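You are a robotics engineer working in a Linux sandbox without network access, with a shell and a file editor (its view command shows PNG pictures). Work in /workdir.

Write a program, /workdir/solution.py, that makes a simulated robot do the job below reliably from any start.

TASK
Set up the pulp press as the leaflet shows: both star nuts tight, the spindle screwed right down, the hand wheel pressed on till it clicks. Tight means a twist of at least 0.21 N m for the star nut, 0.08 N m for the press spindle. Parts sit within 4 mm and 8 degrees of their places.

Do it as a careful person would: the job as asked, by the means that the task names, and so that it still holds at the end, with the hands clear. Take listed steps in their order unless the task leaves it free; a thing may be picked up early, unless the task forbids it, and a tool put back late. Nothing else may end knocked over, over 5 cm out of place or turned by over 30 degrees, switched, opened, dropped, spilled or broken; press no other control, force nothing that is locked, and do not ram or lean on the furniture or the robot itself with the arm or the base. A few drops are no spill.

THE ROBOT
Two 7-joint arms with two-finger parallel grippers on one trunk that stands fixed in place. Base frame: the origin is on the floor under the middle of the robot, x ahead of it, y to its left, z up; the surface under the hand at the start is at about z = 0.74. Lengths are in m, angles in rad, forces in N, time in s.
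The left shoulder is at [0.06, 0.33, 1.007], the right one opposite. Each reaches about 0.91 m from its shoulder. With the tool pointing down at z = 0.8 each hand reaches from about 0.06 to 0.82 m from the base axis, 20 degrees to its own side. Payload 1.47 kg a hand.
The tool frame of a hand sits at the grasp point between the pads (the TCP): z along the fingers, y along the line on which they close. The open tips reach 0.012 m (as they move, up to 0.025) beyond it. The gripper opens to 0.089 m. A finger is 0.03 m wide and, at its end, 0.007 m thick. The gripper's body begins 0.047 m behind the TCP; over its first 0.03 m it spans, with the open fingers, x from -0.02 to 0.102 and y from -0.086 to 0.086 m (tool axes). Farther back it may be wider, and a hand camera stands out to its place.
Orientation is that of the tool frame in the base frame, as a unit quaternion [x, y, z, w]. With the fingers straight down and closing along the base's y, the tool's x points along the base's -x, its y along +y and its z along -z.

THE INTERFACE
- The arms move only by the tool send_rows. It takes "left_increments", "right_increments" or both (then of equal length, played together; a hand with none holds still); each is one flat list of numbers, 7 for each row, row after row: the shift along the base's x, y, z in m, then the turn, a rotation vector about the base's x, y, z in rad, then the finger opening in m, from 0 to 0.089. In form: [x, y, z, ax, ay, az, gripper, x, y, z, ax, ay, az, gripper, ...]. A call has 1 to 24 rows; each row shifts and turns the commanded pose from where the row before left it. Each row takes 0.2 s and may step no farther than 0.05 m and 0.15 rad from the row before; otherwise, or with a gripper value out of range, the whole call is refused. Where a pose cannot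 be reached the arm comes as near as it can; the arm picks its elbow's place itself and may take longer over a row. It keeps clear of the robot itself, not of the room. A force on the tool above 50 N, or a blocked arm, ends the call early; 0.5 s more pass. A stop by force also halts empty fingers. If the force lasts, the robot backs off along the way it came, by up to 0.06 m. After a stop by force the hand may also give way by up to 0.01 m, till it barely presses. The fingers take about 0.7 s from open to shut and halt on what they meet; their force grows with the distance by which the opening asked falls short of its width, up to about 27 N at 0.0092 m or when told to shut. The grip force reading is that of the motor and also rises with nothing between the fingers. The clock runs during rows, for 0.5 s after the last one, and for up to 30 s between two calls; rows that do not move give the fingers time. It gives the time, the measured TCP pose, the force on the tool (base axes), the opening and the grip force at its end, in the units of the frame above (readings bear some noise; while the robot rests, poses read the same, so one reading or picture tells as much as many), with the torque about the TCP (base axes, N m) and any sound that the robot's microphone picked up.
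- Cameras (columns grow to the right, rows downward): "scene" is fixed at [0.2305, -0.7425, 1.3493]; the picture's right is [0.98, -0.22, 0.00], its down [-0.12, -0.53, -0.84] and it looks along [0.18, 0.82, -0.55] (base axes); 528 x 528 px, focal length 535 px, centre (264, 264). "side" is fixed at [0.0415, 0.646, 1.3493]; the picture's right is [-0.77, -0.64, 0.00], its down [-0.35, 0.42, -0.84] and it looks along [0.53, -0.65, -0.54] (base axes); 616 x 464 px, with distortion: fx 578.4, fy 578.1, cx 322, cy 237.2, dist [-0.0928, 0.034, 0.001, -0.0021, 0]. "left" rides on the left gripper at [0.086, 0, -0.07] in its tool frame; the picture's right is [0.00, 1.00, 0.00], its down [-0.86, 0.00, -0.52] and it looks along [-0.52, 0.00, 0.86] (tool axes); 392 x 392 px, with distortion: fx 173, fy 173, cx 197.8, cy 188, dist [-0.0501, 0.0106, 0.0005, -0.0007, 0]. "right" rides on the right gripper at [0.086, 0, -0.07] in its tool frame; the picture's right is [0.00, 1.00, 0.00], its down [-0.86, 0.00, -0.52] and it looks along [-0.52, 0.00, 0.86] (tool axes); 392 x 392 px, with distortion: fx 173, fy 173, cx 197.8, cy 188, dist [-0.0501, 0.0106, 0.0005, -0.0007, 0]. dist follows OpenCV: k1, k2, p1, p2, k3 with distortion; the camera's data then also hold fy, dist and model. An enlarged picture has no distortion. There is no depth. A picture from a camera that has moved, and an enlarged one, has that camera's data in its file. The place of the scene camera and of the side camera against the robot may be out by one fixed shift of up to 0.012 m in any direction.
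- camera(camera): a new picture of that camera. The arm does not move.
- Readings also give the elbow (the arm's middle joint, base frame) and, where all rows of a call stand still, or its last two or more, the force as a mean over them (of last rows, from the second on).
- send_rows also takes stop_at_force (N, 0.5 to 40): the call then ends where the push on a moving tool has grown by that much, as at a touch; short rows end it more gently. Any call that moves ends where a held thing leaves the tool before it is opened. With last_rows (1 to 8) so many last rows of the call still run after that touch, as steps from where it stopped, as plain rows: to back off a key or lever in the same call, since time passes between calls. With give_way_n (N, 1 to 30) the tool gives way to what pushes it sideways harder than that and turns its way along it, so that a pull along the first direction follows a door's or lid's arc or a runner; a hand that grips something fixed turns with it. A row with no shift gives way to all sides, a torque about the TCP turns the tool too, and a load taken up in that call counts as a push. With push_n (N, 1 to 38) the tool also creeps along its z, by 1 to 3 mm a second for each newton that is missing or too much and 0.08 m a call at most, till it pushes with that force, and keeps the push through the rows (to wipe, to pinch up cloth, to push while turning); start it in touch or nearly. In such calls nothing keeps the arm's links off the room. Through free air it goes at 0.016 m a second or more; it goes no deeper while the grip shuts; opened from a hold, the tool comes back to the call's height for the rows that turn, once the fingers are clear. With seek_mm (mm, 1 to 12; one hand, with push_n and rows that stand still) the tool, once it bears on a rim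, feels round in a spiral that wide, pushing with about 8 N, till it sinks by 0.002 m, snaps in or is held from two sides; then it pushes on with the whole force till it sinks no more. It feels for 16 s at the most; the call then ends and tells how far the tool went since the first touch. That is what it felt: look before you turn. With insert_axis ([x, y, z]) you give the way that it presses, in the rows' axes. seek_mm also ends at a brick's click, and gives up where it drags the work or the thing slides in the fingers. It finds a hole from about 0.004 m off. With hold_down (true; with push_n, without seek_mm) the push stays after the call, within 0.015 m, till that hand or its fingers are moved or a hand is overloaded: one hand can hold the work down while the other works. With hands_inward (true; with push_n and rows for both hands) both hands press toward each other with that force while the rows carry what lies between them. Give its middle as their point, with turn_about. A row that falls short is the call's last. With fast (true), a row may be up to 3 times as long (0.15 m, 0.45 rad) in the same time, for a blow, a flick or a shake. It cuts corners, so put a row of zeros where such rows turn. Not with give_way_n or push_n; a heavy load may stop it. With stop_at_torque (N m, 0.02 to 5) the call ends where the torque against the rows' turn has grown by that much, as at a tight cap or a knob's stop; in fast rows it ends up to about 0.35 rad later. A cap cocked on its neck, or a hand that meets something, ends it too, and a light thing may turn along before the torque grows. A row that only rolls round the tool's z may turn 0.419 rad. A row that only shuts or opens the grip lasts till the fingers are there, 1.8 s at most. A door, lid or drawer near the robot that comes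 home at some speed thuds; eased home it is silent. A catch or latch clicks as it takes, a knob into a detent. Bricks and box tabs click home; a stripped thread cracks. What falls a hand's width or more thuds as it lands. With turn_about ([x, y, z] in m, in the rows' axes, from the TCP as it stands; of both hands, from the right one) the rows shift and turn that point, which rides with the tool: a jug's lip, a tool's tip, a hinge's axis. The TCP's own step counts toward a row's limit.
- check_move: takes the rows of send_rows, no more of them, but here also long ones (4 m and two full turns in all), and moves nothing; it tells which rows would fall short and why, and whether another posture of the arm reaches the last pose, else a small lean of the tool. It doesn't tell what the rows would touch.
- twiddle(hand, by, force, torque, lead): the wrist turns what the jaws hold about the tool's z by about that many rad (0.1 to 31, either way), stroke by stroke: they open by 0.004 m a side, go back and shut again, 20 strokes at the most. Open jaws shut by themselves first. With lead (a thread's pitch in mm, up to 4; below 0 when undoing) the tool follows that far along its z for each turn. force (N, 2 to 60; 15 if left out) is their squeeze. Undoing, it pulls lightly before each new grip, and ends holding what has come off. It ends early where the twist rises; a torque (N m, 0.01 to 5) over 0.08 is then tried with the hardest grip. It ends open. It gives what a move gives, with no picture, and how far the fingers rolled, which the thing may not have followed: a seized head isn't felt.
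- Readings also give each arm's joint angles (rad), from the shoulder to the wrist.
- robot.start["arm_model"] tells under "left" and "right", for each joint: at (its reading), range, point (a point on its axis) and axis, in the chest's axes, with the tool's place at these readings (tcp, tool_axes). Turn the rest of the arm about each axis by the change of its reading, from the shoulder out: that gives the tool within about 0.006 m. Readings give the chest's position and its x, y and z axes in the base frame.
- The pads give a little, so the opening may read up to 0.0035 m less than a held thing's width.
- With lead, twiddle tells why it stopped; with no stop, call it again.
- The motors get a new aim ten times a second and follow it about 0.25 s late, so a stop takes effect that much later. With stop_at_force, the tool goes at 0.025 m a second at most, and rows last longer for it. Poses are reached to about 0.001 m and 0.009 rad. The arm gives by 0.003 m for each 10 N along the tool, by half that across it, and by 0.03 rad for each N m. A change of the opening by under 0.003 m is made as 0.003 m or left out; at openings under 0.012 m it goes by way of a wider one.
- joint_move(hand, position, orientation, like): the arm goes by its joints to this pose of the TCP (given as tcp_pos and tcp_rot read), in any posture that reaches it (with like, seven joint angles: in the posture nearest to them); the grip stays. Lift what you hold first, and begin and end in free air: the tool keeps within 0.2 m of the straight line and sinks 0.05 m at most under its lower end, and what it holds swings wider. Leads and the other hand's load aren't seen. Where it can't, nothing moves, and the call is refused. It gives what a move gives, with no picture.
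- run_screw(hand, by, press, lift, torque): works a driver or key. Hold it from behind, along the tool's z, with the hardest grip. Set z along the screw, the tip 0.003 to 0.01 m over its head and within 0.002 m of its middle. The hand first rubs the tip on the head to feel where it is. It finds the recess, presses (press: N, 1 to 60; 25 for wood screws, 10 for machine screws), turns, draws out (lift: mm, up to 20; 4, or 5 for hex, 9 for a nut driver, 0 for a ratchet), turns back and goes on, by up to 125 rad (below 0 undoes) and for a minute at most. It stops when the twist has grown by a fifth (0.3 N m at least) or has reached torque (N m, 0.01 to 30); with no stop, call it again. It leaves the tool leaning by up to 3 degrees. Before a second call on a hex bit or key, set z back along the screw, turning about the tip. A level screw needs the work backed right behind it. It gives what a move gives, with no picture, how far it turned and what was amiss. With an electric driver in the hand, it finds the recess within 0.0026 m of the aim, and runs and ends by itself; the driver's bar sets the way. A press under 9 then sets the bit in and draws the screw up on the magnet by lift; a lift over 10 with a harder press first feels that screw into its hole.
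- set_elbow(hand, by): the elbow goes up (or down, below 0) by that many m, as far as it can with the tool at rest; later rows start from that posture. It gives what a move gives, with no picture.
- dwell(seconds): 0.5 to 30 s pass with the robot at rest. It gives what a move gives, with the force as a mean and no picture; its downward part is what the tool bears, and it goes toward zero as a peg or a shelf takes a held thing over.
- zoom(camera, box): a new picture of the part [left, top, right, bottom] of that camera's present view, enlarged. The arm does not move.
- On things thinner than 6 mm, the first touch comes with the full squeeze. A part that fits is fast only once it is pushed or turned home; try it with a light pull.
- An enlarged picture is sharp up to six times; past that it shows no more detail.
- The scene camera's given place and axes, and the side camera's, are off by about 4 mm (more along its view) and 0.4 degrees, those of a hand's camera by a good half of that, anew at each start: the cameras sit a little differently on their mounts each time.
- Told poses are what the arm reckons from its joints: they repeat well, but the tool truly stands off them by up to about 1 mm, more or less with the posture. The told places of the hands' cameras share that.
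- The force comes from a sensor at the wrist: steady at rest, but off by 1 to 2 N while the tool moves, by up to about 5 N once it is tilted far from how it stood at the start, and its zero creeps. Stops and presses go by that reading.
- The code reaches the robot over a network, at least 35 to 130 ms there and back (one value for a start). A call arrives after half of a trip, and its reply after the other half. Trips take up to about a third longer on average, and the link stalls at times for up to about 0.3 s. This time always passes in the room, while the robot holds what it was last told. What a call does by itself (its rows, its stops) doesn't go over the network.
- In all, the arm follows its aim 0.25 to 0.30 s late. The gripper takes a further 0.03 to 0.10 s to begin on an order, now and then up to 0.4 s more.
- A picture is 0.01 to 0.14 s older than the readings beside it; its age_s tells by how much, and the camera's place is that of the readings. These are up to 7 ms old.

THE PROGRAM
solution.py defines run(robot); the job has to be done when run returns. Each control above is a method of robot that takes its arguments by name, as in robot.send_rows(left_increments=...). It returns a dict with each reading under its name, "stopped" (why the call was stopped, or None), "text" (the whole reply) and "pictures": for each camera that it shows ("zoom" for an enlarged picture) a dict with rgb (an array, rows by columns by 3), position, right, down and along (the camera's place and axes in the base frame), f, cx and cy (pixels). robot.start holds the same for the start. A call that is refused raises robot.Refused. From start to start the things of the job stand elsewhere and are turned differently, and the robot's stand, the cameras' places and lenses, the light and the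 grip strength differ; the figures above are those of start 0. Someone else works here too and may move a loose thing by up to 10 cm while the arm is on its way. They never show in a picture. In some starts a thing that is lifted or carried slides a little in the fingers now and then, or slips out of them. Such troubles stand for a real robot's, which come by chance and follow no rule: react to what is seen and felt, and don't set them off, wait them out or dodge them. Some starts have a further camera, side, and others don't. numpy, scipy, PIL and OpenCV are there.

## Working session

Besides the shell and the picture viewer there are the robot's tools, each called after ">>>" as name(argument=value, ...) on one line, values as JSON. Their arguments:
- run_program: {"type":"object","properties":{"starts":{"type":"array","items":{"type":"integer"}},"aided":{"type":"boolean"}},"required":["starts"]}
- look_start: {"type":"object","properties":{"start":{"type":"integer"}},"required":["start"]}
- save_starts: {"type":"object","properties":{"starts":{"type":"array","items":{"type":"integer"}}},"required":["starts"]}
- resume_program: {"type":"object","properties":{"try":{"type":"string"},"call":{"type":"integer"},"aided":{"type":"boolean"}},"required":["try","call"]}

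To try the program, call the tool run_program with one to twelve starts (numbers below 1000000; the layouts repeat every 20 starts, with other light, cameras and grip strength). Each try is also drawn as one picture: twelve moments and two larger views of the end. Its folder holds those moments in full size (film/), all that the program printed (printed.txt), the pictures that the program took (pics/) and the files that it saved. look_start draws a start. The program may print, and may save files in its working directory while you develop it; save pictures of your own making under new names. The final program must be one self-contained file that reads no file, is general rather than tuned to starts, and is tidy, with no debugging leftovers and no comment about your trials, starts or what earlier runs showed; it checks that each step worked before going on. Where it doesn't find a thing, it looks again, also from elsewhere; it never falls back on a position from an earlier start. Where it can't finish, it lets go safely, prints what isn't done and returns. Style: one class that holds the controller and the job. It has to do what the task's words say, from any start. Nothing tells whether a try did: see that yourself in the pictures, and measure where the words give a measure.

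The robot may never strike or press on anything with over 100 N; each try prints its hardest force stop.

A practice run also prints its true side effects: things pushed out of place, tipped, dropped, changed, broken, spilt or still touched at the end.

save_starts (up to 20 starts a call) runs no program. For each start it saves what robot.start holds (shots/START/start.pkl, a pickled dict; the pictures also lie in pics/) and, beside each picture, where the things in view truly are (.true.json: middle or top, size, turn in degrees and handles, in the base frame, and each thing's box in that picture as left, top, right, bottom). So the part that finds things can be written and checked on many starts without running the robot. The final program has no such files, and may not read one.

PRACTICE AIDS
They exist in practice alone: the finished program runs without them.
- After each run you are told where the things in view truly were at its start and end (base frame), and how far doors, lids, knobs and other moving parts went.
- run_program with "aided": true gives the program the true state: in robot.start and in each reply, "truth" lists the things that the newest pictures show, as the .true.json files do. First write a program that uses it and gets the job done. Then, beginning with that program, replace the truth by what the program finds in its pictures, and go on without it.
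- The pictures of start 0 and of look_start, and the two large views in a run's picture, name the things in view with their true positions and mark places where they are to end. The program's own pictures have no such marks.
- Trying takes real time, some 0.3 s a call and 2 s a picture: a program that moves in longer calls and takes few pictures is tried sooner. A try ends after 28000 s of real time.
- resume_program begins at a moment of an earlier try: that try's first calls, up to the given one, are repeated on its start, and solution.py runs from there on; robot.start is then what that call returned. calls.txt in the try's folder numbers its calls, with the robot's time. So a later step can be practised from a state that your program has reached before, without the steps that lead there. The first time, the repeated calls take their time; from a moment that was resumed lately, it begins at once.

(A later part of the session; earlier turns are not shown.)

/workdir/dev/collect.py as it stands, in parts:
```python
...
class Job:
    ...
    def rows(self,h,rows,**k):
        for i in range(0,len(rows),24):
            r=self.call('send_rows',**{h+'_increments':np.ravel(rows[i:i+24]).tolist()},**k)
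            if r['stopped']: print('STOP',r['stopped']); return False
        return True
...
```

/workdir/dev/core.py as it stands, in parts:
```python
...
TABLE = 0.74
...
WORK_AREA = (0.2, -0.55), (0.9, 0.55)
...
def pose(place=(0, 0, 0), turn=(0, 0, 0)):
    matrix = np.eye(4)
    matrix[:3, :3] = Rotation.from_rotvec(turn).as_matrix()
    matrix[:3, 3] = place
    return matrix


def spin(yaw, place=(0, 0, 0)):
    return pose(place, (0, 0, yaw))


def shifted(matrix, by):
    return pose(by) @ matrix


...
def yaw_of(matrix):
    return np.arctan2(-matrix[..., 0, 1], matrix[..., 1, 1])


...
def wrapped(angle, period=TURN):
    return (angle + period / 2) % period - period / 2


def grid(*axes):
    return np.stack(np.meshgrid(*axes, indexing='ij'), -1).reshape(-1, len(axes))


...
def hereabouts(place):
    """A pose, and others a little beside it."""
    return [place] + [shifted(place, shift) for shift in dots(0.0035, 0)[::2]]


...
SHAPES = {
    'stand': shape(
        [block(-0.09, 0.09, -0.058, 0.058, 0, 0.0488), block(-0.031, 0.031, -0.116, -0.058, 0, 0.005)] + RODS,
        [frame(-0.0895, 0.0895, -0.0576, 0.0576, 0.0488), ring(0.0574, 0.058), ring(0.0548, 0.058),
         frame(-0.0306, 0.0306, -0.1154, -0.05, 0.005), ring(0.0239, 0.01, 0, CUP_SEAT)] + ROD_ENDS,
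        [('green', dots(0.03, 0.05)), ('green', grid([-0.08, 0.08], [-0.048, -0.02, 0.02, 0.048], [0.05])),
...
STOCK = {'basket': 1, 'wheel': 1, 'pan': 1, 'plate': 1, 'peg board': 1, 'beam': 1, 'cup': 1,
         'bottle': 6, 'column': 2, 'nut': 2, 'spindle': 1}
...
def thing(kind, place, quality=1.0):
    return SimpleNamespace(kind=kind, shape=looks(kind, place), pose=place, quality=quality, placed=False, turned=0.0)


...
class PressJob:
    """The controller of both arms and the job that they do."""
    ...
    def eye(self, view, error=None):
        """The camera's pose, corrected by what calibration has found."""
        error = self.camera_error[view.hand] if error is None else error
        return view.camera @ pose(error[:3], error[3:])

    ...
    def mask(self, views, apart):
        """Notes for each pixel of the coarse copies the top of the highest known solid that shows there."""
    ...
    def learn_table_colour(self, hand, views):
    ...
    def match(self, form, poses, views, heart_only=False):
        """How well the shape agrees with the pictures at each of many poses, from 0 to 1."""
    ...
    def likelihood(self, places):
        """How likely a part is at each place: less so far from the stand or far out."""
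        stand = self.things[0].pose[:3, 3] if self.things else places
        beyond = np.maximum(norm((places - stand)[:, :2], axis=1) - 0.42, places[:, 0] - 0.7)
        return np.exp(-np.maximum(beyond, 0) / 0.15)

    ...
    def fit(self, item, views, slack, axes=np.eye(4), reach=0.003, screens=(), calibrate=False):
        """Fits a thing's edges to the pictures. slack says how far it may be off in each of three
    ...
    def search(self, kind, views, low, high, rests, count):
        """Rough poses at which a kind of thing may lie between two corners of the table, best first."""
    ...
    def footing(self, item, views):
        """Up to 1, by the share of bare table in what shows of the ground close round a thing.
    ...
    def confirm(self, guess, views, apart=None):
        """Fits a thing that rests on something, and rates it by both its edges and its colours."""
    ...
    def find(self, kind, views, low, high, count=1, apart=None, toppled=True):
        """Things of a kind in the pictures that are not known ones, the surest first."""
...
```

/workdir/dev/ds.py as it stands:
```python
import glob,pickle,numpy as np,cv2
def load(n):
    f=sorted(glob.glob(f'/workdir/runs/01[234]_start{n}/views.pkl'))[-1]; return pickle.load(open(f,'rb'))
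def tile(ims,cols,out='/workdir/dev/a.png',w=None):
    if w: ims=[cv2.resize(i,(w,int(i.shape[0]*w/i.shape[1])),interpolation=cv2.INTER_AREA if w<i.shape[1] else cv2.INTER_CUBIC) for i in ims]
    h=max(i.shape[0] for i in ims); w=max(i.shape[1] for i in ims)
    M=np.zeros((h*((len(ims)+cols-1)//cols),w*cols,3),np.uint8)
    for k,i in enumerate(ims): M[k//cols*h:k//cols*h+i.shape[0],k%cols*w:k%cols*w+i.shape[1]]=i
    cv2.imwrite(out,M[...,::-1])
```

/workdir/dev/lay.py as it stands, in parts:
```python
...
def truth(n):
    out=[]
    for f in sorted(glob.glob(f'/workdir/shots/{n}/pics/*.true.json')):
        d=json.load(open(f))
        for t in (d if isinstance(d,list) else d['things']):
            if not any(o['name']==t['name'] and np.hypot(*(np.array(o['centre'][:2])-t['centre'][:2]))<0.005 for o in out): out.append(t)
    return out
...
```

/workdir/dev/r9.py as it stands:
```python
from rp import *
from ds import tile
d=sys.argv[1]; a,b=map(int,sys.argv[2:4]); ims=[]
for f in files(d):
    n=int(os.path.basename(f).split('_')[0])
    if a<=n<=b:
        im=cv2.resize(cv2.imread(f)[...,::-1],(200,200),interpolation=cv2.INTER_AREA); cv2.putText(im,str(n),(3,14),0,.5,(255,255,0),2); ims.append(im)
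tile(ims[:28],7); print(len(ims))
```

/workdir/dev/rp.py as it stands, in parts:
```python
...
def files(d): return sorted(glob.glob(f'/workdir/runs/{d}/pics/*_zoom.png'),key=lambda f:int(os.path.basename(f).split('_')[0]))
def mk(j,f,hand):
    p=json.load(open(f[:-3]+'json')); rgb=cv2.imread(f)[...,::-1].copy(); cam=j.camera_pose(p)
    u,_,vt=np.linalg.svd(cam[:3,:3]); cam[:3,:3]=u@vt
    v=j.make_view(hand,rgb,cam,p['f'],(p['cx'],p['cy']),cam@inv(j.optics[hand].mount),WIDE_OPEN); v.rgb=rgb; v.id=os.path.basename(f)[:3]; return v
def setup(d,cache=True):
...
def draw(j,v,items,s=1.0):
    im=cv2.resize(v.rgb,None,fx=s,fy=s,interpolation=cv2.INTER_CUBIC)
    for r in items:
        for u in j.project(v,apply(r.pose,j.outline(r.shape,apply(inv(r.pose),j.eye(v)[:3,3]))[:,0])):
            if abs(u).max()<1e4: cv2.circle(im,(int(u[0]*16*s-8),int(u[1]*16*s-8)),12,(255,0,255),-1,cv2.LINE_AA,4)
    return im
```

```bash
cd /workdir/dev; md5sum ../solution.py; ls; python r9.py 040_start154 0 27; cp a.png b.png; python r9.py 040_start146 0 27
```

```text
33b968d1c82a42fad130e2cc9aeb8696  ../solution.py
a.png
b.png
bak
base.py
base_0.pkl
base_1.pkl
base_dev.py
build.sh
cache.py
cal.pkl
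cen.py
cen2.py
collect.py
core.py
ds.py
e0.pkl
e1.py
e10.py
e11.py
e12.py
e13.py
e14.py
e15.py
e16.py
e17.py
e2.py
e3.py
e4.py
e5.py
e6.py
e7.py
e8.py
e9.py
ed.py
flip.py
foot.pkl
lay.py
m.py
m_left.png
m_right.png
m_scene.png
m_side.png
mc.py
mc1.txt
mc2.txt
metro.py
mont.py
n2_1.pkl
new_0.pkl
new_1.pkl
o1.py
o1.txt
o10.py
o11.py
o12.py
o2.py
o2.txt
o3.py
o4.py
o5.py
o6.py
o7.py
o8.py
o9.py
o9a.txt
o9b.txt
off.py
p1.py
p2.py
pk.py
probe.py
qL.pkl
r1.py
r10.py
r11.py
r12.py
r13.py
r2.py
r2a.txt
r2b.txt
r3.py
r4.py
r5.py
r6.py
r7.py
r8.py
r9.py
rect.py
resume.pkl
rp.py
s.sh
show.py
st.py
t1.py
t10.py
t11.py
t2.py
t3.py
t4.py
t5.py
t6.py
t7.py
t8.py
t9.py
tail.py
topple.py
vt.py
worlds0.pkl
worlds1.pkl
8
8
```

View /workdir/dev/b.png

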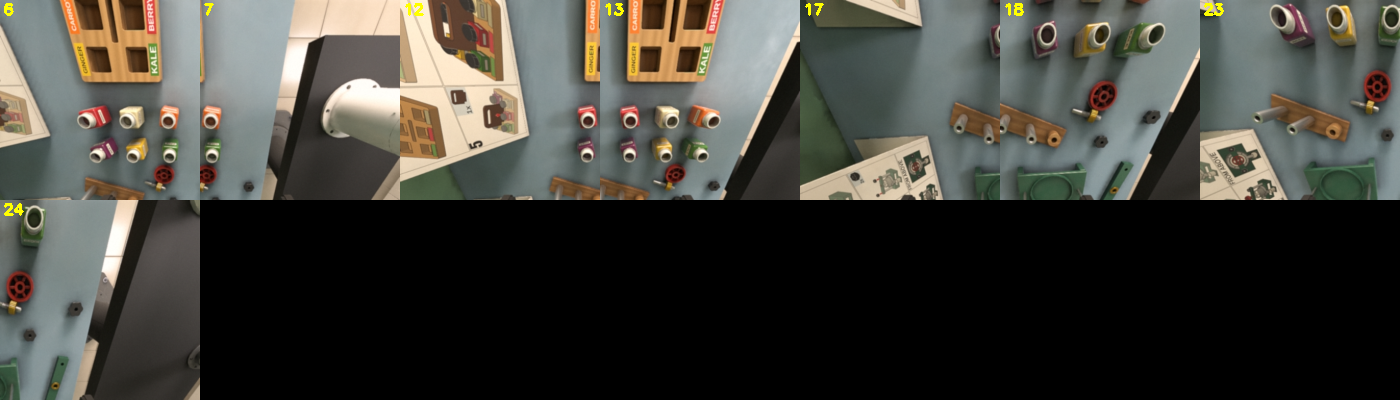

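View /workdir/dev/a.png

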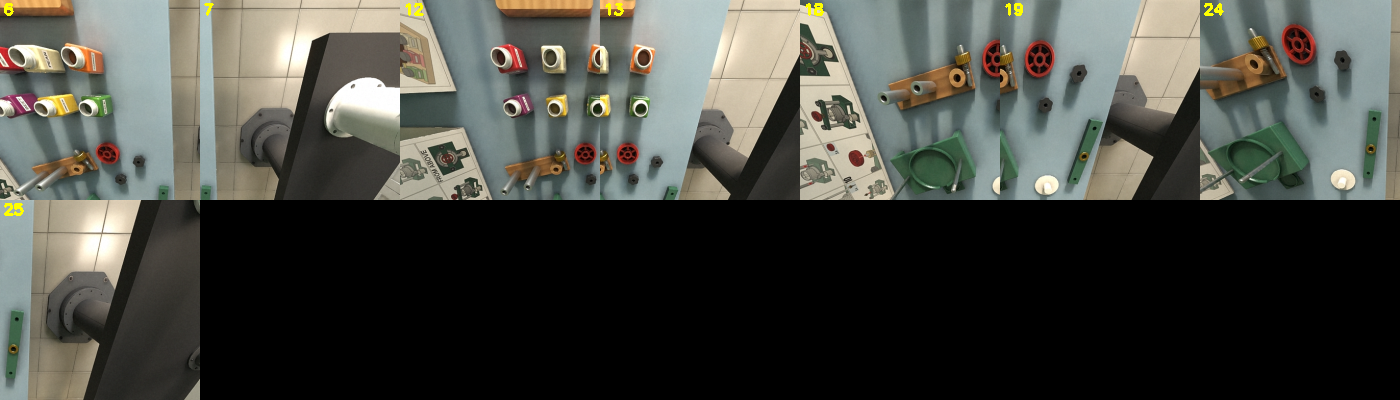

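```bash
cd /workdir/dev; cat lay.py | head -40; cat > r14.py <<'EOF'
from rp import *
from ds import tile
ims=[]
for d,kind,tp in (('040_start154','cup',(0.278,0.353)),('040_start146','pan',(0.744,0.235))):
    j,vs,F=setup(d); print(d,j.things[0].pose[:3,3],j.things[0].quality,j.table_colour,{h:(e*1e3).round(1) for h,e in j.camera_error.items()})
    for k,c in STOCK.items():
        f=j.find(k,vs,*WORK_AREA,max(c,3) if k==kind else c,toppled=False)
        print(' ',k,[(round(float(t.quality),2),t.pose[:2,3].round(3).tolist()) for t in f])
        if k==kind:
            g=j.search(k,vs,np.subtract(tp,.03),np.add(tp,.03),SHAPES[k].rests,2)
            for x in g:
                s=j.confirm(x,vs); print('    true: search',round(x.quality,2),x.pose[:2,3],'conf',round(s.quality,2),'match',j.match(s.shape,s.pose[None],vs),'heart',j.match(s.shape,s.pose[None],vs,True),'foot',j.footing(s,vs),'lik',j.likelihood(s.pose[None,:3,3]))
        j.things+=filter(plausible,f[:c])
    ims+=[cv2.resize(v.rgb,(300,300),interpolation=cv2.INTER_AREA) for v in (vs[8],vs[9],vs[10],vs[11],vs[12],vs[13],vs[14],vs[15])]
tile(ims,4)
EOF
python r14.py
```

```text
import json,glob,numpy as np,cv2
def truth(n):
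    out=[]
    for f in sorted(glob.glob(f'/workdir/shots/{n}/pics/*.true.json')):
        d=json.load(open(f))
        for t in (d if isinstance(d,list) else d['things']):
            if not any(o['name']==t['name'] and np.hypot(*(np.array(o['centre'][:2])-t['centre'][:2]))<0.005 for o in out): out.append(t)
    return out
if __name__=='__main__':
    ims=[];K=420
    for n in range(20):
        im=np.full((int(0.78*K),int(0.95*K),3),255,np.uint8)
        P=lambda x,y:(int((0.45-y)*K),int((0.95-x)*K))
        for sy in(.33,-.33): cv2.circle(im,P(.06,sy),int(.70*K),(255,200,200),1)
        for t in truth(n):
            c=np.array(t['centre']);a=np.radians(t['yaw']);ex=np.array([np.cos(a),np.sin(a)]);ey=np.array([-ex[1],ex[0]]);s=t['size'];nm=t['name']
            col={'press stand':(0,120,0),'press beam':(0,180,0),'hand wheel':(0,0,255),'star nut':(0,0,0),'press spindle':(0,170,220),'peg board':(40,90,150),'press column':(255,0,0)}.get(nm,(140,140,140))
            if nm=='press spindle' and t['tilt']>30:
                cv2.line(im,P(*(c[:2]+.033*ey)),P(*(c[:2]-.033*ey)),col,2); cv2.line(im,P(*(c[:2]+.013*ey+.014*ex)),P(*(c[:2]+.013*ey-.014*ex)),col,4)
            elif nm in('catch cup','pulp basket','pressing plate','press column','star nut','hand wheel','press spindle'): cv2.circle(im,P(*c[:2]),int(s[0]/2*K),col,1,cv2.LINE_AA)
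            elif nm=='spouted pan': o=c[:2]+.015*ey; cv2.circle(im,P(*o),int(.052*K),col,1,cv2.LINE_AA); cv2.line(im,P(*o),P(*(o-.082*ey)),col,2)
            elif nm=='press stand':
                o=c[:2]+.029*ey; cv2.polylines(im,[np.array([P(*(o+i*.09*ex+j*.058*ey)) for i,j in((1,1),(1,-1),(-1,-1),(-1,1))])],1,col,1,cv2.LINE_AA); cv2.circle(im,P(*(o-.0857*ey)),int(.029*K),col,1)
            else: cv2.polylines(im,[np.array([P(*(c[:2]+i*s[0]/2*ex+j*s[1]/2*ey)) for i,j in((1,1),(1,-1),(-1,-1),(-1,1))])],1,col,1,cv2.LINE_AA)
        cv2.putText(im,str(n),(3,20),0,.7,(255,0,255),2); cv2.rectangle(im,(0,0),im.shape[1::-1],(0,0,0),1); ims.append(im)
    cv2.imwrite('/workdir/dev/a.png',np.vstack([np.hstack(ims[i:i+4]) for i in range(0,20,4)]))
040_start154 [0.497 0.077 0.74 ] 0.6291170238046248 {'right': array([-0.103, -0.018,  4.672]), 'left': array([-0.14 ,  0.004,  4.703])} {'left': array([ 0.9,  1.3, -6.6, -4.4, -1. , -1. ]), 'right': array([ 2.7,  1.4, -1.8, -3.9,  0.1, -1. ])}
  basket [(0.71, [0.426, 0.284])]
  wheel [(0.66, [0.403, -0.155])]
  pan [(0.7, [0.558, 0.318])]
  plate [(0.46, [0.296, 0.259])]
  peg board [(0.55, [0.558, -0.089])]
  beam [(0.55, [0.298, 0.098])]
  cup [(0.54, [0.272, 0.355]), (0.38, [0.463, -0.318]), (0.23, [0.699, 0.094])]
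    true: search 0.72 [0.273 0.356] conf 0.58 match [0.667] heart [0.713] foot 0.9375 lik [1.]
    true: search 0.28 [0.284 0.353] conf 0.29 match [0.274] heart [0.772] foot 0.9375 lik [1.]
  bottle [(0.78, [0.461, -0.318]), (0.76, [0.381, -0.318]), (0.76, [0.461, -0.243]), (0.75, [0.541, -0.318]), (0.72, [0.38, -0.243]), (0.71, [0.541, -0.243])]
  column [(0.72, [0.56, -0.088]), (0.7, [0.617, -0.108])]
  nut [(0.62, [0.278, -0.113]), (0.61, [0.379, -0.053])]
  spindle [(0.55, [0.419, -0.116])]
040_start146 [ 0.695 -0.002  0.74 ] 0.7139669044918244 {'right': array([-0.118, -0.005,  5.008]), 'left': array([-0.072, -0.017,  5.035])} {'left': array([-1.5, -0.9, -2.6, -0.1, -0.5,  0.3]), 'right': array([-0.8, -4. , -0.8, -3.6, -2.5, -1.1])}
  basket [(0.79, [0.575, 0.251])]
  wheel [(0.79, [0.549, -0.225])]
  pan [(0.57, [0.731, 0.243]), (0.2, [0.335, 0.188]), (0.16, [0.344, -0.058])]
    true: search 0.41 [0.732 0.244] conf 0.57 match [0.385] heart [0.508] foot 1 lik [0.812]
    true: search 0.26 [0.741 0.265] conf 0.31 match [0.24] heart [0.499] foot 0.78125 lik [0.762]
  plate [(0.82, [0.507, 0.082])]
  peg board [(0.67, [0.682, -0.18])]
  beam [(0.85, [0.421, -0.022])]
  cup [(0.58, [0.465, 0.265])]
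  bottle [(0.88, [0.689, -0.42]), (0.84, [0.689, -0.345]), (0.77, [0.609, -0.345]), (0.74, [0.529, -0.345]), (0.73, [0.609, -0.42]), (0.7, [0.528, -0.42])]
  column [(0.71, [0.682, -0.179]), (0.57, [0.74, -0.164])]
  nut [(0.84, [0.47, -0.203]), (0.83, [0.531, -0.145])]
  spindle [(0.6, [0.613, -0.225])]
```

View /workdir/dev/a.png

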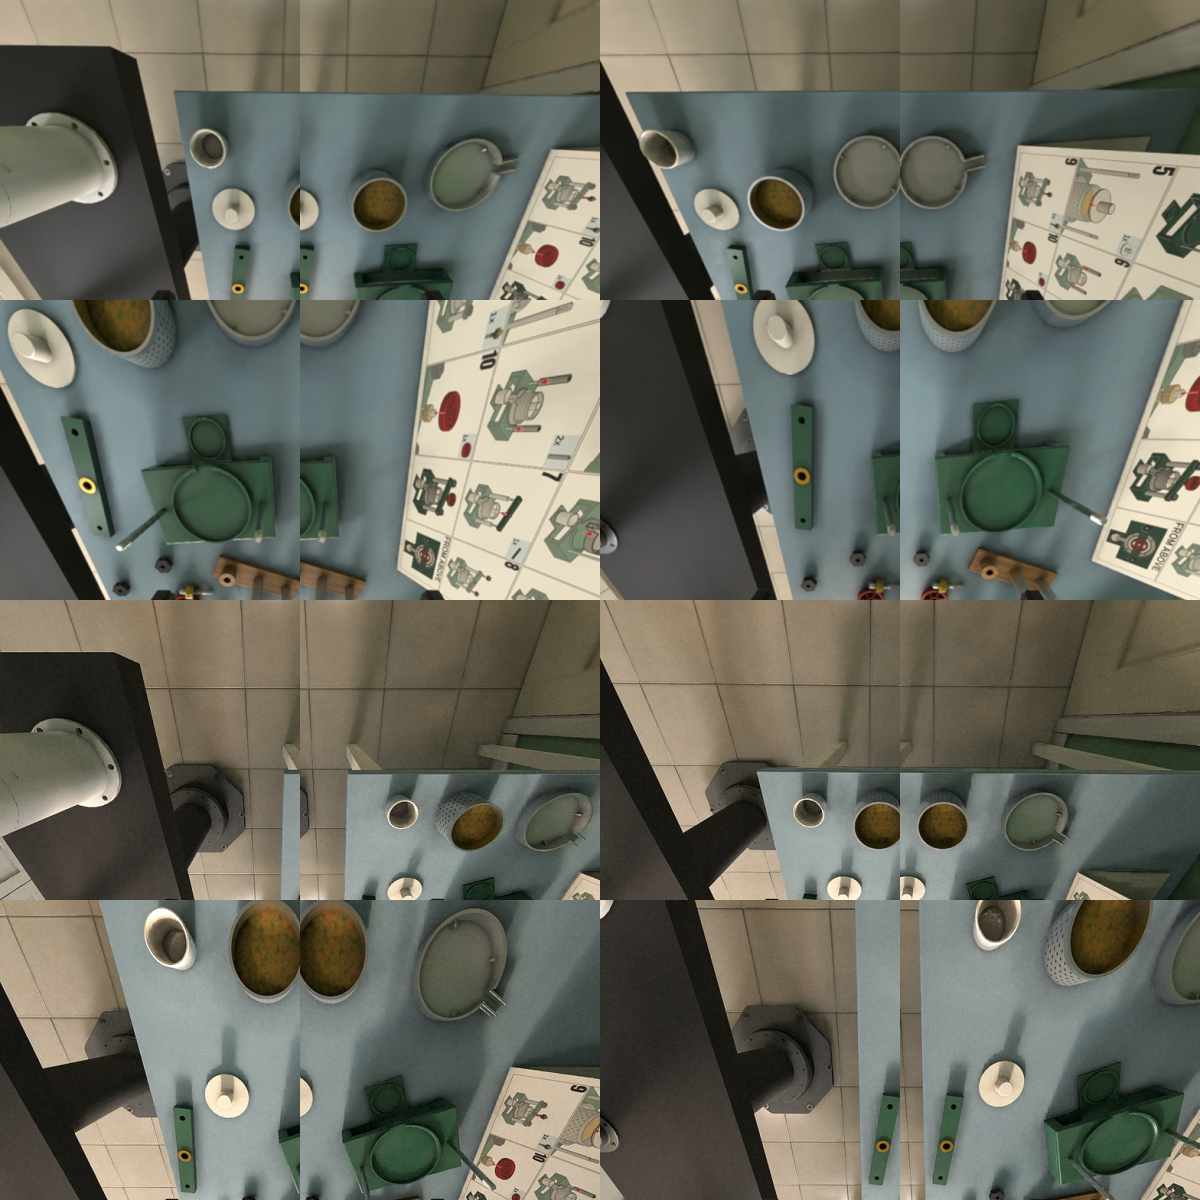

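```bash
cd /workdir/dev; cat > r15.py <<'EOF'
from rp import *
from ds import tile
j,vs,F=setup('040_start146')
for k in ('basket','wheel'): j.things+=j.find(k,vs,*WORK_AREA,1,toppled=False)
j.mask(vs,None)
print([(round(float(x.quality),2),x.pose[:2,3].round(2).tolist(),round(j.footing(x,vs),2)) for x in j.search('pan',vs,*WORK_AREA,SHAPES['pan'].rests,10)])
j,vs,F=setup('040_start154'); st=j.things[0]
ims=[cv2.resize(draw(j,v,[st]),(390,390)) for v in vs[16:24]]
j.camera_error={h:e for h,e in j.camera_error.items()}
cup=thing('cup',pose((.278,.353,.74)))
W=[mk(j,f,'left') for f in F[24:28]]
ims+=[cv2.resize(draw(j,v,[cup]),(390,390)) for v in W]
print([v.rgb.shape for v in W])
tile(ims,4)
EOF
python r15.py
```

```text
[(0.4, [0.73, 0.25], 1), (0.29, [0.34, 0.19], np.float64(0.51)), (0.27, [0.35, -0.06], np.float64(0.51)), (0.26, [0.34, -0.05], np.float64(0.44)), (0.26, [0.7, 0.41], np.float64(0.38)), (0.25, [0.33, 0.09], np.float64(0.59)), (0.25, [0.29, 0.09], np.float64(0.15)), (0.25, [0.37, 0.04], np.float64(0.44)), (0.24, [0.33, 0.14], np.float64(0.37)), (0.23, [0.34, 0.04], np.float64(0.51))]
[(392, 392, 3), (392, 392, 3), (392, 392, 3), (392, 392, 3)]
```

View /workdir/dev/a.png

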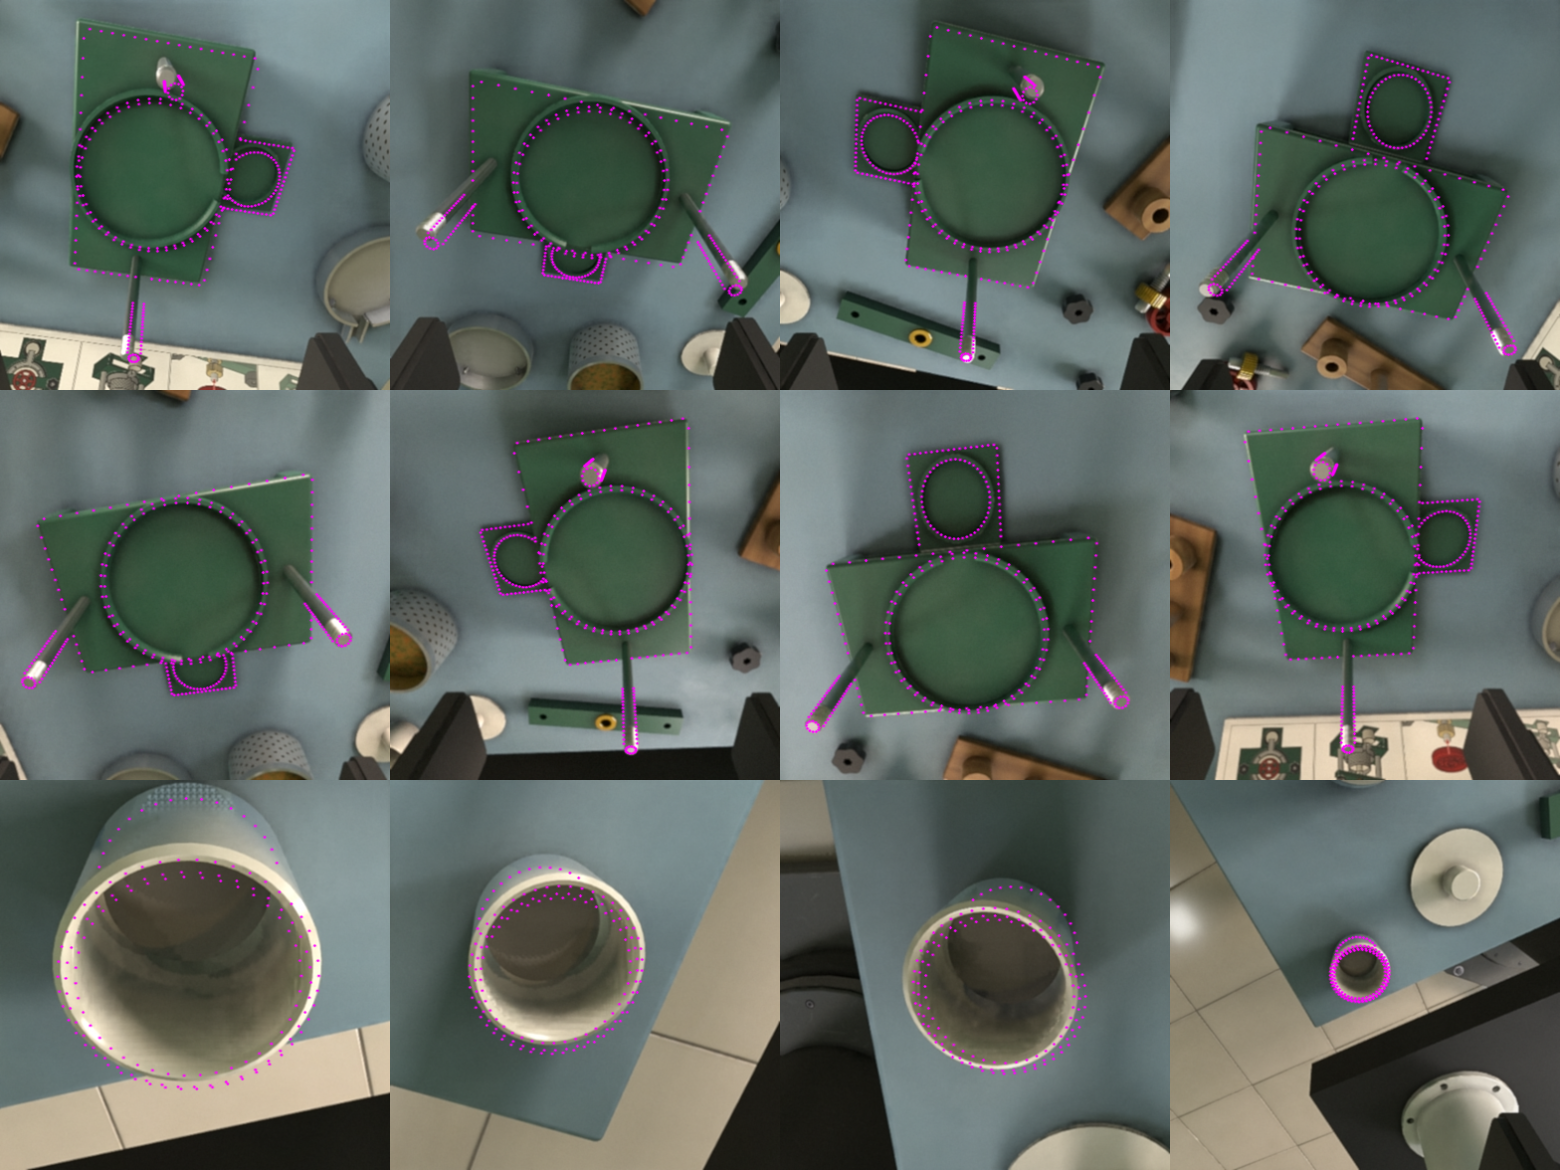

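```bash
cd /workdir/dev; cat > c1.py <<'EOF'
from rp import *
import time
D=[os.path.basename(d) for d in sorted(glob.glob('/workdir/runs/0[234]*_start*')) if int(os.path.basename(d)[:3])>=26]
def good(d):
    L=[l for l in open(f'/workdir/runs/{d}/calls.txt')]
    return len(files(d))>=24
def load(d):
    j=PressJob(R); F=files(d)
    vs=[mk(j,f,h) for f,h in zip(F,['right']*8+['left']*12+['right']*4)]
    j.learn_table_colour('right',vs[:8]); j.learn_table_colour('left',vs[8:16]); return j,vs
def true_stand(d):
    t=[t for t in truth(int(d.split('start')[1])%20) if t['name']=='press stand'][0]
    a=np.radians(t['yaw']); return spin(a,(*t['centre'][:2],TABLE))@pose((0,.029,0))
if __name__=='__main__':
    k=int(sys.argv[1]); out={}; seen=set()
    for d in D:
        n=d.split('start')[1]
        if n in seen or not good(d): continue
        seen.add(n)
        if len(seen)%2!=k: continue
        j,vs=load(d); f=j.find('stand',vs[:16],*WORK_AREA)
        if not f: print(d,'nostand'); continue
        T=true_stand(d); st=f[0]; j.things=f; s0=st.pose.copy(); row=[]
        for hand,q in (('left',vs[16:20]),('right',vs[20:24])):
            tr=[]
            for along,nod in grid([0,-.004,.004],[0,-.005,.005]):
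                j.camera_error[hand]=np.array([0,0,along,nod,0,0]); s=j.fit(st,q,(.01,.01,0,0,0,.1),reach=.004,calibrate=True); tr.append((s.quality,s.pose,j.camera_error[hand]))
            b=max(tr,key=lambda t:t[0]); st.pose=b[1]; j.camera_error[hand]=b[2]; row.append(b)
        out[d]=dict(s0=s0,T=T,row=row)
        print(d,'s0',((s0-T)[:2,3]*1e3).round(),*[f"| {b[0]:.2f} {((b[1]-T)[:2,3]*1e3).round(1)} {(b[2][:3]*1e3).round()}" for b in row],flush=True)
    pickle.dump(out,open(f'c1_{k}.pkl','wb'))
EOF
export OMP_NUM_THREADS=1; (python c1.py 0 > c1_0.txt 2>&1 & python c1.py 1 > c1_1.txt 2>&1; wait); cat c1_0.txt c1_1.txt | sed 's/  */ /g; s/\. /  /g; s/_start/_/' | sort | sed 's/  */ /g'
```

```text
026_40 s0 [-1 -1.] | 0.84 [0.9 1.8] [ 0 -1 1.] | 0.82 [-0.6 -0.5] [-1 1 -6.]
026_44 s0 [1 0.] | 0.88 [-0.3 -0.9] [-1 -2 2.] | 0.83 [-0 1.] [-2 -1 -0.]
026_45 s0 [-1 0.] | 0.69 [0 0.8] [ 1 -1 0.] | 0.86 [-0.3 -0.2] [-1 1 3.]
026_46 s0 [0 1.] | 0.82 [0.7 0.8] [-2 0 -4.] | 0.90 [-1.2 0.6] [ 1 -0 -3.]
026_49 s0 [0 0.] | 0.80 [ 0.3 -1 ] [-1 -1 -5.] | 0.89 [-0.2 1.4] [-0 1 -6.]
026_52 s0 [ 0 -3.] | 0.88 [ 0.4 -1.3] [-0 -2 -3.] | 0.90 [ 0.6 -0 ] [-0 2 3.]
026_54 s0 [-0 0.] | 0.86 [1.1 0.4] [ 1 -0 -1.] | 0.86 [-0.2 -1.6] [-2 1 3.]
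026_57 s0 [0 3.] | 0.87 [-0 0.1] [ 1 1 -6.] | 0.80 [-0.7 -0.8] [-0 0 -3.]
030_30 s0 [-0 -0.] | 0.91 [-1.2 0.6] [-1 -1 1.] | 0.87 [0.5 0.3] [-1 -1 2.]
030_61 s0 [-2 -2.] | 0.88 [0.2 0.4] [ 2 -3 2.] | 0.79 [-0.2 0.3] [-2 -0 -3.]
030_63 s0 [2 4.] | 0.89 [0.5 1 ] [-2 2 1.] | 0.84 [ 0.7 -0.4] [-1 -1 -2.]
030_67 s0 [-0 -1.] | 0.79 [-0.1 -0.7] [-1 0 -2.] | 0.86 [0.3 0.6] [-1 1 -3.]
030_72 s0 [-1 -2.] | 0.80 [1 0.7] [-0 -3 3.] | 0.82 [-0.7 0.3] [-1 -0 1.]
032_70 s0 [1 1.] | 0.86 [-0.8 -0.8] [-2 1 1.] | 0.85 [-0.1 0.6] [-2 0 3.]
032_71 s0 [ 0 -4.] | 0.84 [-0.8 0.3] [1 0 1.] | 0.84 [ 1 -0.2] [-1 2 1.]
032_73 s0 [-0 0.] | 0.84 [-0.5 -1.1] [1 0 1.] | 0.93 [-0.3 1.2] [ 1 1 -1.]
032_75 s0 [ 1 -1.] | 0.84 [-0.8 -1.2] [-2 -0 -2.] | 0.88 [1.1 0.5] [ 0 -2 2.]
032_76 s0 [0 2.] | 0.87 [-0.1 1.2] [ 2 -2 1.] | 0.88 [ 0.4 -0.8] [ 2 -2 -1.]
032_78 s0 [1 3.] | 0.79 [0.4 0.5] [-1 1 4.] | 0.83 [-0.5 -0.1] [1 1 1.]
032_79 s0 [-0 3.] | 0.79 [0.1 0.3] [-0 1 -0.] | 0.83 [ 1.4 -0.1] [-1 -3 -1.]
032_82 s0 [-0 1.] | 0.82 [0.5 0.7] [-0 1 1.] | 0.88 [-0.6 -0.3] [-2 0 0.]
033_80 s0 [-1 1.] | 0.88 [0.3 1 ] [ 1 -0 -2.] | 0.83 [-0 -1.2] [-3 -0 -3.]
033_81 s0 [1 2.] | 0.89 [0.4 1.3] [ 0 -1 -4.] | 0.90 [-0.2 -0.3] [-0 0 -4.]
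033_84 s0 [-3 4.] | 0.80 [-0.2 0.4] [ 0 -1 -4.] | 0.91 [-1.3 0.2] [-1 -1 -2.]
033_85 s0 [0 2.] | 0.86 [0.5 1.2] [ 1 0 -1.] | 0.84 [0.1 1.6] [ 1 3 -1.]
033_86 s0 [-5 4.] | 0.75 [-0.1 1.6] [-1 2 -4.] | 0.85 [ 0.8 -0 ] [ 1 2 -3.]
033_88 s0 [-2 1.] | 0.79 [0.3 0.1] [-1 -1 2.] | 0.88 [-1.1 -0.6] [-0 -2 -3.]
033_94 s0 [2 1.] | 0.74 [ 1 -0.8] [-0 -0 -4.] | 0.77 [-0.3 -0.5] [-2 -1 0.]
033_97 s0 [5 3.] | 0.74 [0.7 0.8] [-1 2 -4.] | 0.81 [-0.9 0.7] [ 2 0 -3.]
034_100 s0 [ 1 -1.] | 0.76 [ 0.9 -0.4] [-0 -1 1.] | 0.69 [1.3 1.4] [-1 1 -0.]
034_101 s0 [1 0.] | 0.86 [ 0.1 -0.1] [ 0 -0 -5.] | 0.81 [ 1.2 -0.7] [ 0 -1 5.]
034_102 s0 [-0 0.] | 0.86 [ 0.6 -0.3] [1 0 0.] | 0.78 [0 1.6] [-1 -0 4.]
034_103 s0 [1 2.] | 0.81 [ 0.9 -0.1] [-0 1 1.] | 0.85 [0.9 0.7] [ 0 1 -1.]
034_104 s0 [-1 1.] | 0.89 [-1.6 0.3] [ 0 -0 2.] | 0.89 [-0.8 -0.9] [ 1 -1 -1.]
034_105 s0 [0 0.] | 0.87 [0.6 0.3] [ 0 -2 -3.] | 0.77 [1 0.6] [-2 1 -0.]
034_106 s0 [-1 0.] | 0.82 [-0.2 0.7] [ 1 -0 1.] | 0.84 [ 0.9 -0.5] [-1 -1 -3.]
034_107 s0 [1 1.] | 0.81 [-0.7 -0.9] [-0 2 -7.] | 0.87 [-0.2 0.3] [ 1 -2 -1.]
035_108 s0 [-0 -1.] | 0.81 [-0.5 0.8] [-1 -2 -1.] | 0.86 [-0.7 -1.3] [ 1 0 -3.]
035_109 s0 [-1 0.] | 0.85 [-0 0.2] [ 1 -1 -3.] | 0.88 [0.8 1.3] [-2 1 -1.]
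035_110 s0 [-1 1.] | 0.81 [-0.5 0.2] [ 2 -2 4.] | 0.79 [ 0.5 -1 ] [ 1 1 -2.]
035_111 s0 [ 1 -1.] | 0.85 [ 0.2 -0 ] [-2 1 -4.] | 0.85 [0.7 1.3] [0 0 4.]
035_112 s0 [1 1.] | 0.84 [1.6 0.1] [ 0 1 -3.] | 0.83 [-0.1 0.1] [0 0 1.]
035_113 s0 [-2 2.] | 0.83 [-1.2 0 ] [0 1 0.] | 0.84 [ 0.7 -0.2] [ 0 -1 1.]
035_114 s0 [ 0 -2.] | 0.87 [ 0.6 -0.8] [-0 -2 -6.] | 0.88 [0 0.4] [-2 2 -2.]
035_117 s0 [-0 1.] | 0.76 [ 0 -0.2] [ 1 -0 1.] | 0.85 [0.3 0.9] [ 2 -1 3.]
036_115 s0 [-2 1.] | 0.87 [-1.2 0.3] [-0 -0 -2.] | 0.83 [0.2 0.1] [ 2 1 -1.]
036_116 s0 [1 2.] | 0.75 [0.4 0.8] [-1 2 2.] | 0.71 [0.8 1 ] [ 1 0 -3.]
036_118 s0 [1 0.] | 0.83 [-0.9 0.8] [ 0 -1 -4.] | 0.87 [0.5 0.2] [0 3 1.]
036_119 s0 [ 1 -5.] | 0.73 [-0.3 -0.2] [-1 -3 -4.] | 0.81 [0.6 0.4] [ 1 2 -2.]
037_121 s0 [-0 -1.] | 0.86 [1.2 0.2] [ 1 -1 1.] | 0.82 [-0.2 -0.6] [ 1 1 -1.]
037_126 s0 [2 1.] | 0.80 [1.4 1.1] [-1 -1 -3.] | 0.81 [-0.3 1.1] [2 1 2.]
037_130 s0 [ 2 -2.] | 0.86 [ 0.5 -0.8] [-2 -0 1.] | 0.84 [-1 -0.8] [ 0 1 -3.]
037_132 s0 [1 1.] | 0.71 [-0.2 0 ] [1 1 0.] | 0.87 [ 0.8 -1.3] [ 1 0 -7.]
037_133 s0 [ 0 -1.] | 0.77 [-0.2 -1.2] [-0 3 2.] | 0.86 [-0.2 -0.3] [ 1 1 -0.]
037_134 s0 [1 4.] | 0.79 [1.4 0.7] [ 0 -1 6.] | 0.88 [-1.1 -1.3] [ 0 -2 2.]
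037_137 s0 [-2 -0.] | 0.80 [-0.6 0.1] [ 1 -1 0.] | 0.83 [ 1 -0.] [-0 0 -1.]
037_139 s0 [3 0.] | 0.87 [0 0.2] [-2 2 -3.] | 0.86 [-0.2 1.8] [ 0 -1 -1.]
040_143 s0 [-2 0.] | 0.88 [-0.8 0.6] [ 1 -2 1.] | 0.87 [ 0.4 -0.4] [-2 -1 2.]
040_146 s0 [-3 3.] | 0.87 [0.2 1.7] [-2 -1 -3.] | 0.88 [-1.2 -0.2] [-1 -4 -1.]
040_148 s0 [2 1.] | 0.75 [0.8 0 ] [-2 -0 -4.] | 0.87 [-1.4 -0.5] [-1 1 -3.]
040_150 s0 [3 0.] | 0.89 [0.1 0.3] [-2 -0 -0.] | 0.82 [-0.7 -0.3] [-3 -0 3.]
040_154 s0 [-0 6.] | 0.45 [-0 3.1] [ 1 1 -7.] | 0.77 [0.2 1.7] [ 3 1 -2.]
040_157 s0 [-2 -2.] | 0.89 [-0.5 -0.5] [ 1 -1 -2.] | 0.81 [ 1.3 -0 ] [-2 -4 -1.]
040_159 s0 [-0 -0.] | 0.87 [ 0.7 -0 ] [1 0 1.] | 0.82 [-0.7 0.1] [ 0 -1 -2.]
```

```bash
cd /workdir/dev; cat > c2.py <<'EOF'
from c1 import *
import copy
C={**pickle.load(open('c1_0.pkl','rb')),**pickle.load(open('c1_1.pkl','rb'))}
SL=(.01,.01,0,0,0,.1)
def multi(j,hand,st,q,errs):
    tr=[]
    for e in errs:
        j.camera_error[hand]=np.array(e,float); s=j.fit(st,q,SL,reach=.004,calibrate=True); tr.append((s.quality,s.pose,j.camera_error[hand]))
    return max(tr,key=lambda t:t[0])
G9=grid([0],[0],[0,-.004,.004],[0,-.005,.005],[0],[0])
def A(j,hand,st,q): return multi(j,hand,st,q,G9)
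def centre(j,hand,st,q):
    j.camera_error[hand]=np.zeros(6); j.things=[]; j.mask(q,None)
    P=np.array([shifted(st.pose@spin(y),(a,b,0)) for a,b,y in grid(*[np.linspace(-.012,.012,13)]*2,np.linspace(-.06,.06,7))])
    return P
def perview(j,hand,st,q):
    P=centre(j,hand,st,q); rows=[];sh=[]; yaws=[]
    for v in q:
        s=j.fit(thing('stand',P[j.match(st.shape,P,[v]).argmax()]),[v],(.003,.003,0,0,0,.03))
        ray=st.pose[:3,3]+(0,0,.05)-v.camera[:3,3]
        M=(np.outer(ray,(0,0,1))/ray[2]-np.eye(3))@v.camera[:3,:2]
        rows.append(np.hstack([np.eye(2),M[:2]])); sh.append(s.pose[:2,3]); yaws.append(wrapped(yaw_of(s.pose)-yaw_of(st.pose)))
    x=np.linalg.lstsq(np.vstack(rows),np.concatenate(sh),rcond=None)[0]
    return thing('stand',spin(yaw_of(st.pose)+np.median(yaws),(*x[:2],TABLE))),x[2:]
def Cc(j,hand,st,q):
    s,e=perview(j,hand,st,q); return multi(j,hand,s,q,G9+(*e,0,0,0,0))
G27=grid([0,-.003,.003],[0,-.003,.003],[0,-.004,.004],[0],[0],[0])
def Dd(j,hand,st,q):
    b=(0,st.pose,np.zeros(6))
    for r in range(3):
        n=multi(j,hand,thing('stand',b[1]),q,G27); 
        if n[0]>b[0]: b=n
        if b[0]>.68: break
    return b
def E(j,hand,st,q):
    b=A(j,hand,st,q)
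    for p in hereabouts(b[1]):
        if b[0]>.68: break
        n=multi(j,hand,thing('stand',p),q,G27)
        if n[0]>b[0]: b=n
    return b
if __name__=='__main__':
    k=int(sys.argv[1]); names=sys.argv[2].split(','); rng=np.random.default_rng(k); res={n:[] for n in names}; t0=time.time()
    for d in sorted(C)[::-1][k::2]:
        if time.time()-t0>520: break
        j,vs=load(d)
        for i,(hand,q) in enumerate((('left',vs[16:20]),('right',vs[20:24]))):
            ref=C[d]['row'][i]
            if ref[0]<.6:
                for n in names: b=globals()[n](j,hand,thing('stand',C[d]['s0']),q); print('real',n,round(b[0],2),((b[1]-C[d]['T'])[:2,3]*1e3).round(1),(b[2]*1e3).round(1))
                continue
            e=rng.normal(size=6)*(2.5,2.5,4,4,4,4)*1e-3; w=[copy.copy(v) for v in q]
            for v in w: v.camera=v.camera@pose(ref[2][:3],ref[2][3:])@inv(pose(e[:3],e[3:]))
            s0=shifted(ref[1]@spin(rng.normal()*.02),(*rng.normal(size=2)*.0035,0))
            for n in names:
                t=time.time(); b=globals()[n](j,hand,thing('stand',s0),w); res[n].append((b[0]-ref[0],norm((b[1]-ref[1])[:2,3]),b[0],time.time()-t))
    for n in names:
        r=np.array(res[n]); bad=r[:,0]<-.06; print(n,len(r),'bad',bad.sum(),'q of bad',np.sort(r[bad,2]).round(2),'off max %.1f'%(r[:,1].max()*1e3),'t %.1f'%r[:,3].mean())
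EOF
export OMP_NUM_THREADS=1; (python c2.py 0 A,Cc,Dd,E > c2_0.txt 2>&1 & python c2.py 1 A,Cc,Dd,E > c2_1.txt 2>&1; wait); cat c2_0.txt c2_1.txt
```

```text
real A 0.45 [-0.   3.1] [ 0.9  1.3 -6.6 -4.4 -1.  -1. ]
real Cc 0.83 [-0.2 -0.7] [ 1.7  2.5 -1.5 -5.8  1.  -0.2]
real Dd 0.83 [-0.2 -0.7] [ 1.7  2.4 -1.5 -5.9  1.  -0.2]
real E 0.83 [-0.2 -0.7] [ 1.7  2.5 -1.5 -5.9  1.  -0.2]
A 59 bad 30 q of bad [0.41 0.42 0.44 0.46 0.48 0.49 0.49 0.49 0.49 0.5  0.5  0.5  0.51 0.51 0.51 0.52 0.52 0.53 0.53 0.53 0.53 0.54 0.57 0.59 0.6  0.61 0.61 0.64 0.68 0.71] off max 6.9 t 0.9
Cc 59 bad 0 q of bad [] off max 0.6 t 1.1
Dd 59 bad 1 q of bad [0.54] off max 3.0 t 3.8
E 59 bad 2 q of bad [0.55 0.71] off max 1.1 t 2.7
A 64 bad 27 q of bad [0.38 0.42 0.43 0.43 0.44 0.46 0.46 0.47 0.48 0.49 0.49 0.51 0.52 0.53 0.56 0.56 0.57 0.58 0.59 0.6  0.61 0.61 0.69 0.7  0.72 0.72 0.77] off max 6.7 t 0.9
Cc 64 bad 0 q of bad [] off max 0.4 t 1.1
Dd 64 bad 4 q of bad [0.69 0.71 0.74 0.76] off max 0.8 t 3.4
E 64 bad 7 q of bad [0.58 0.69 0.7  0.72 0.72 0.74 0.77] off max 1.1 t 2.3
```

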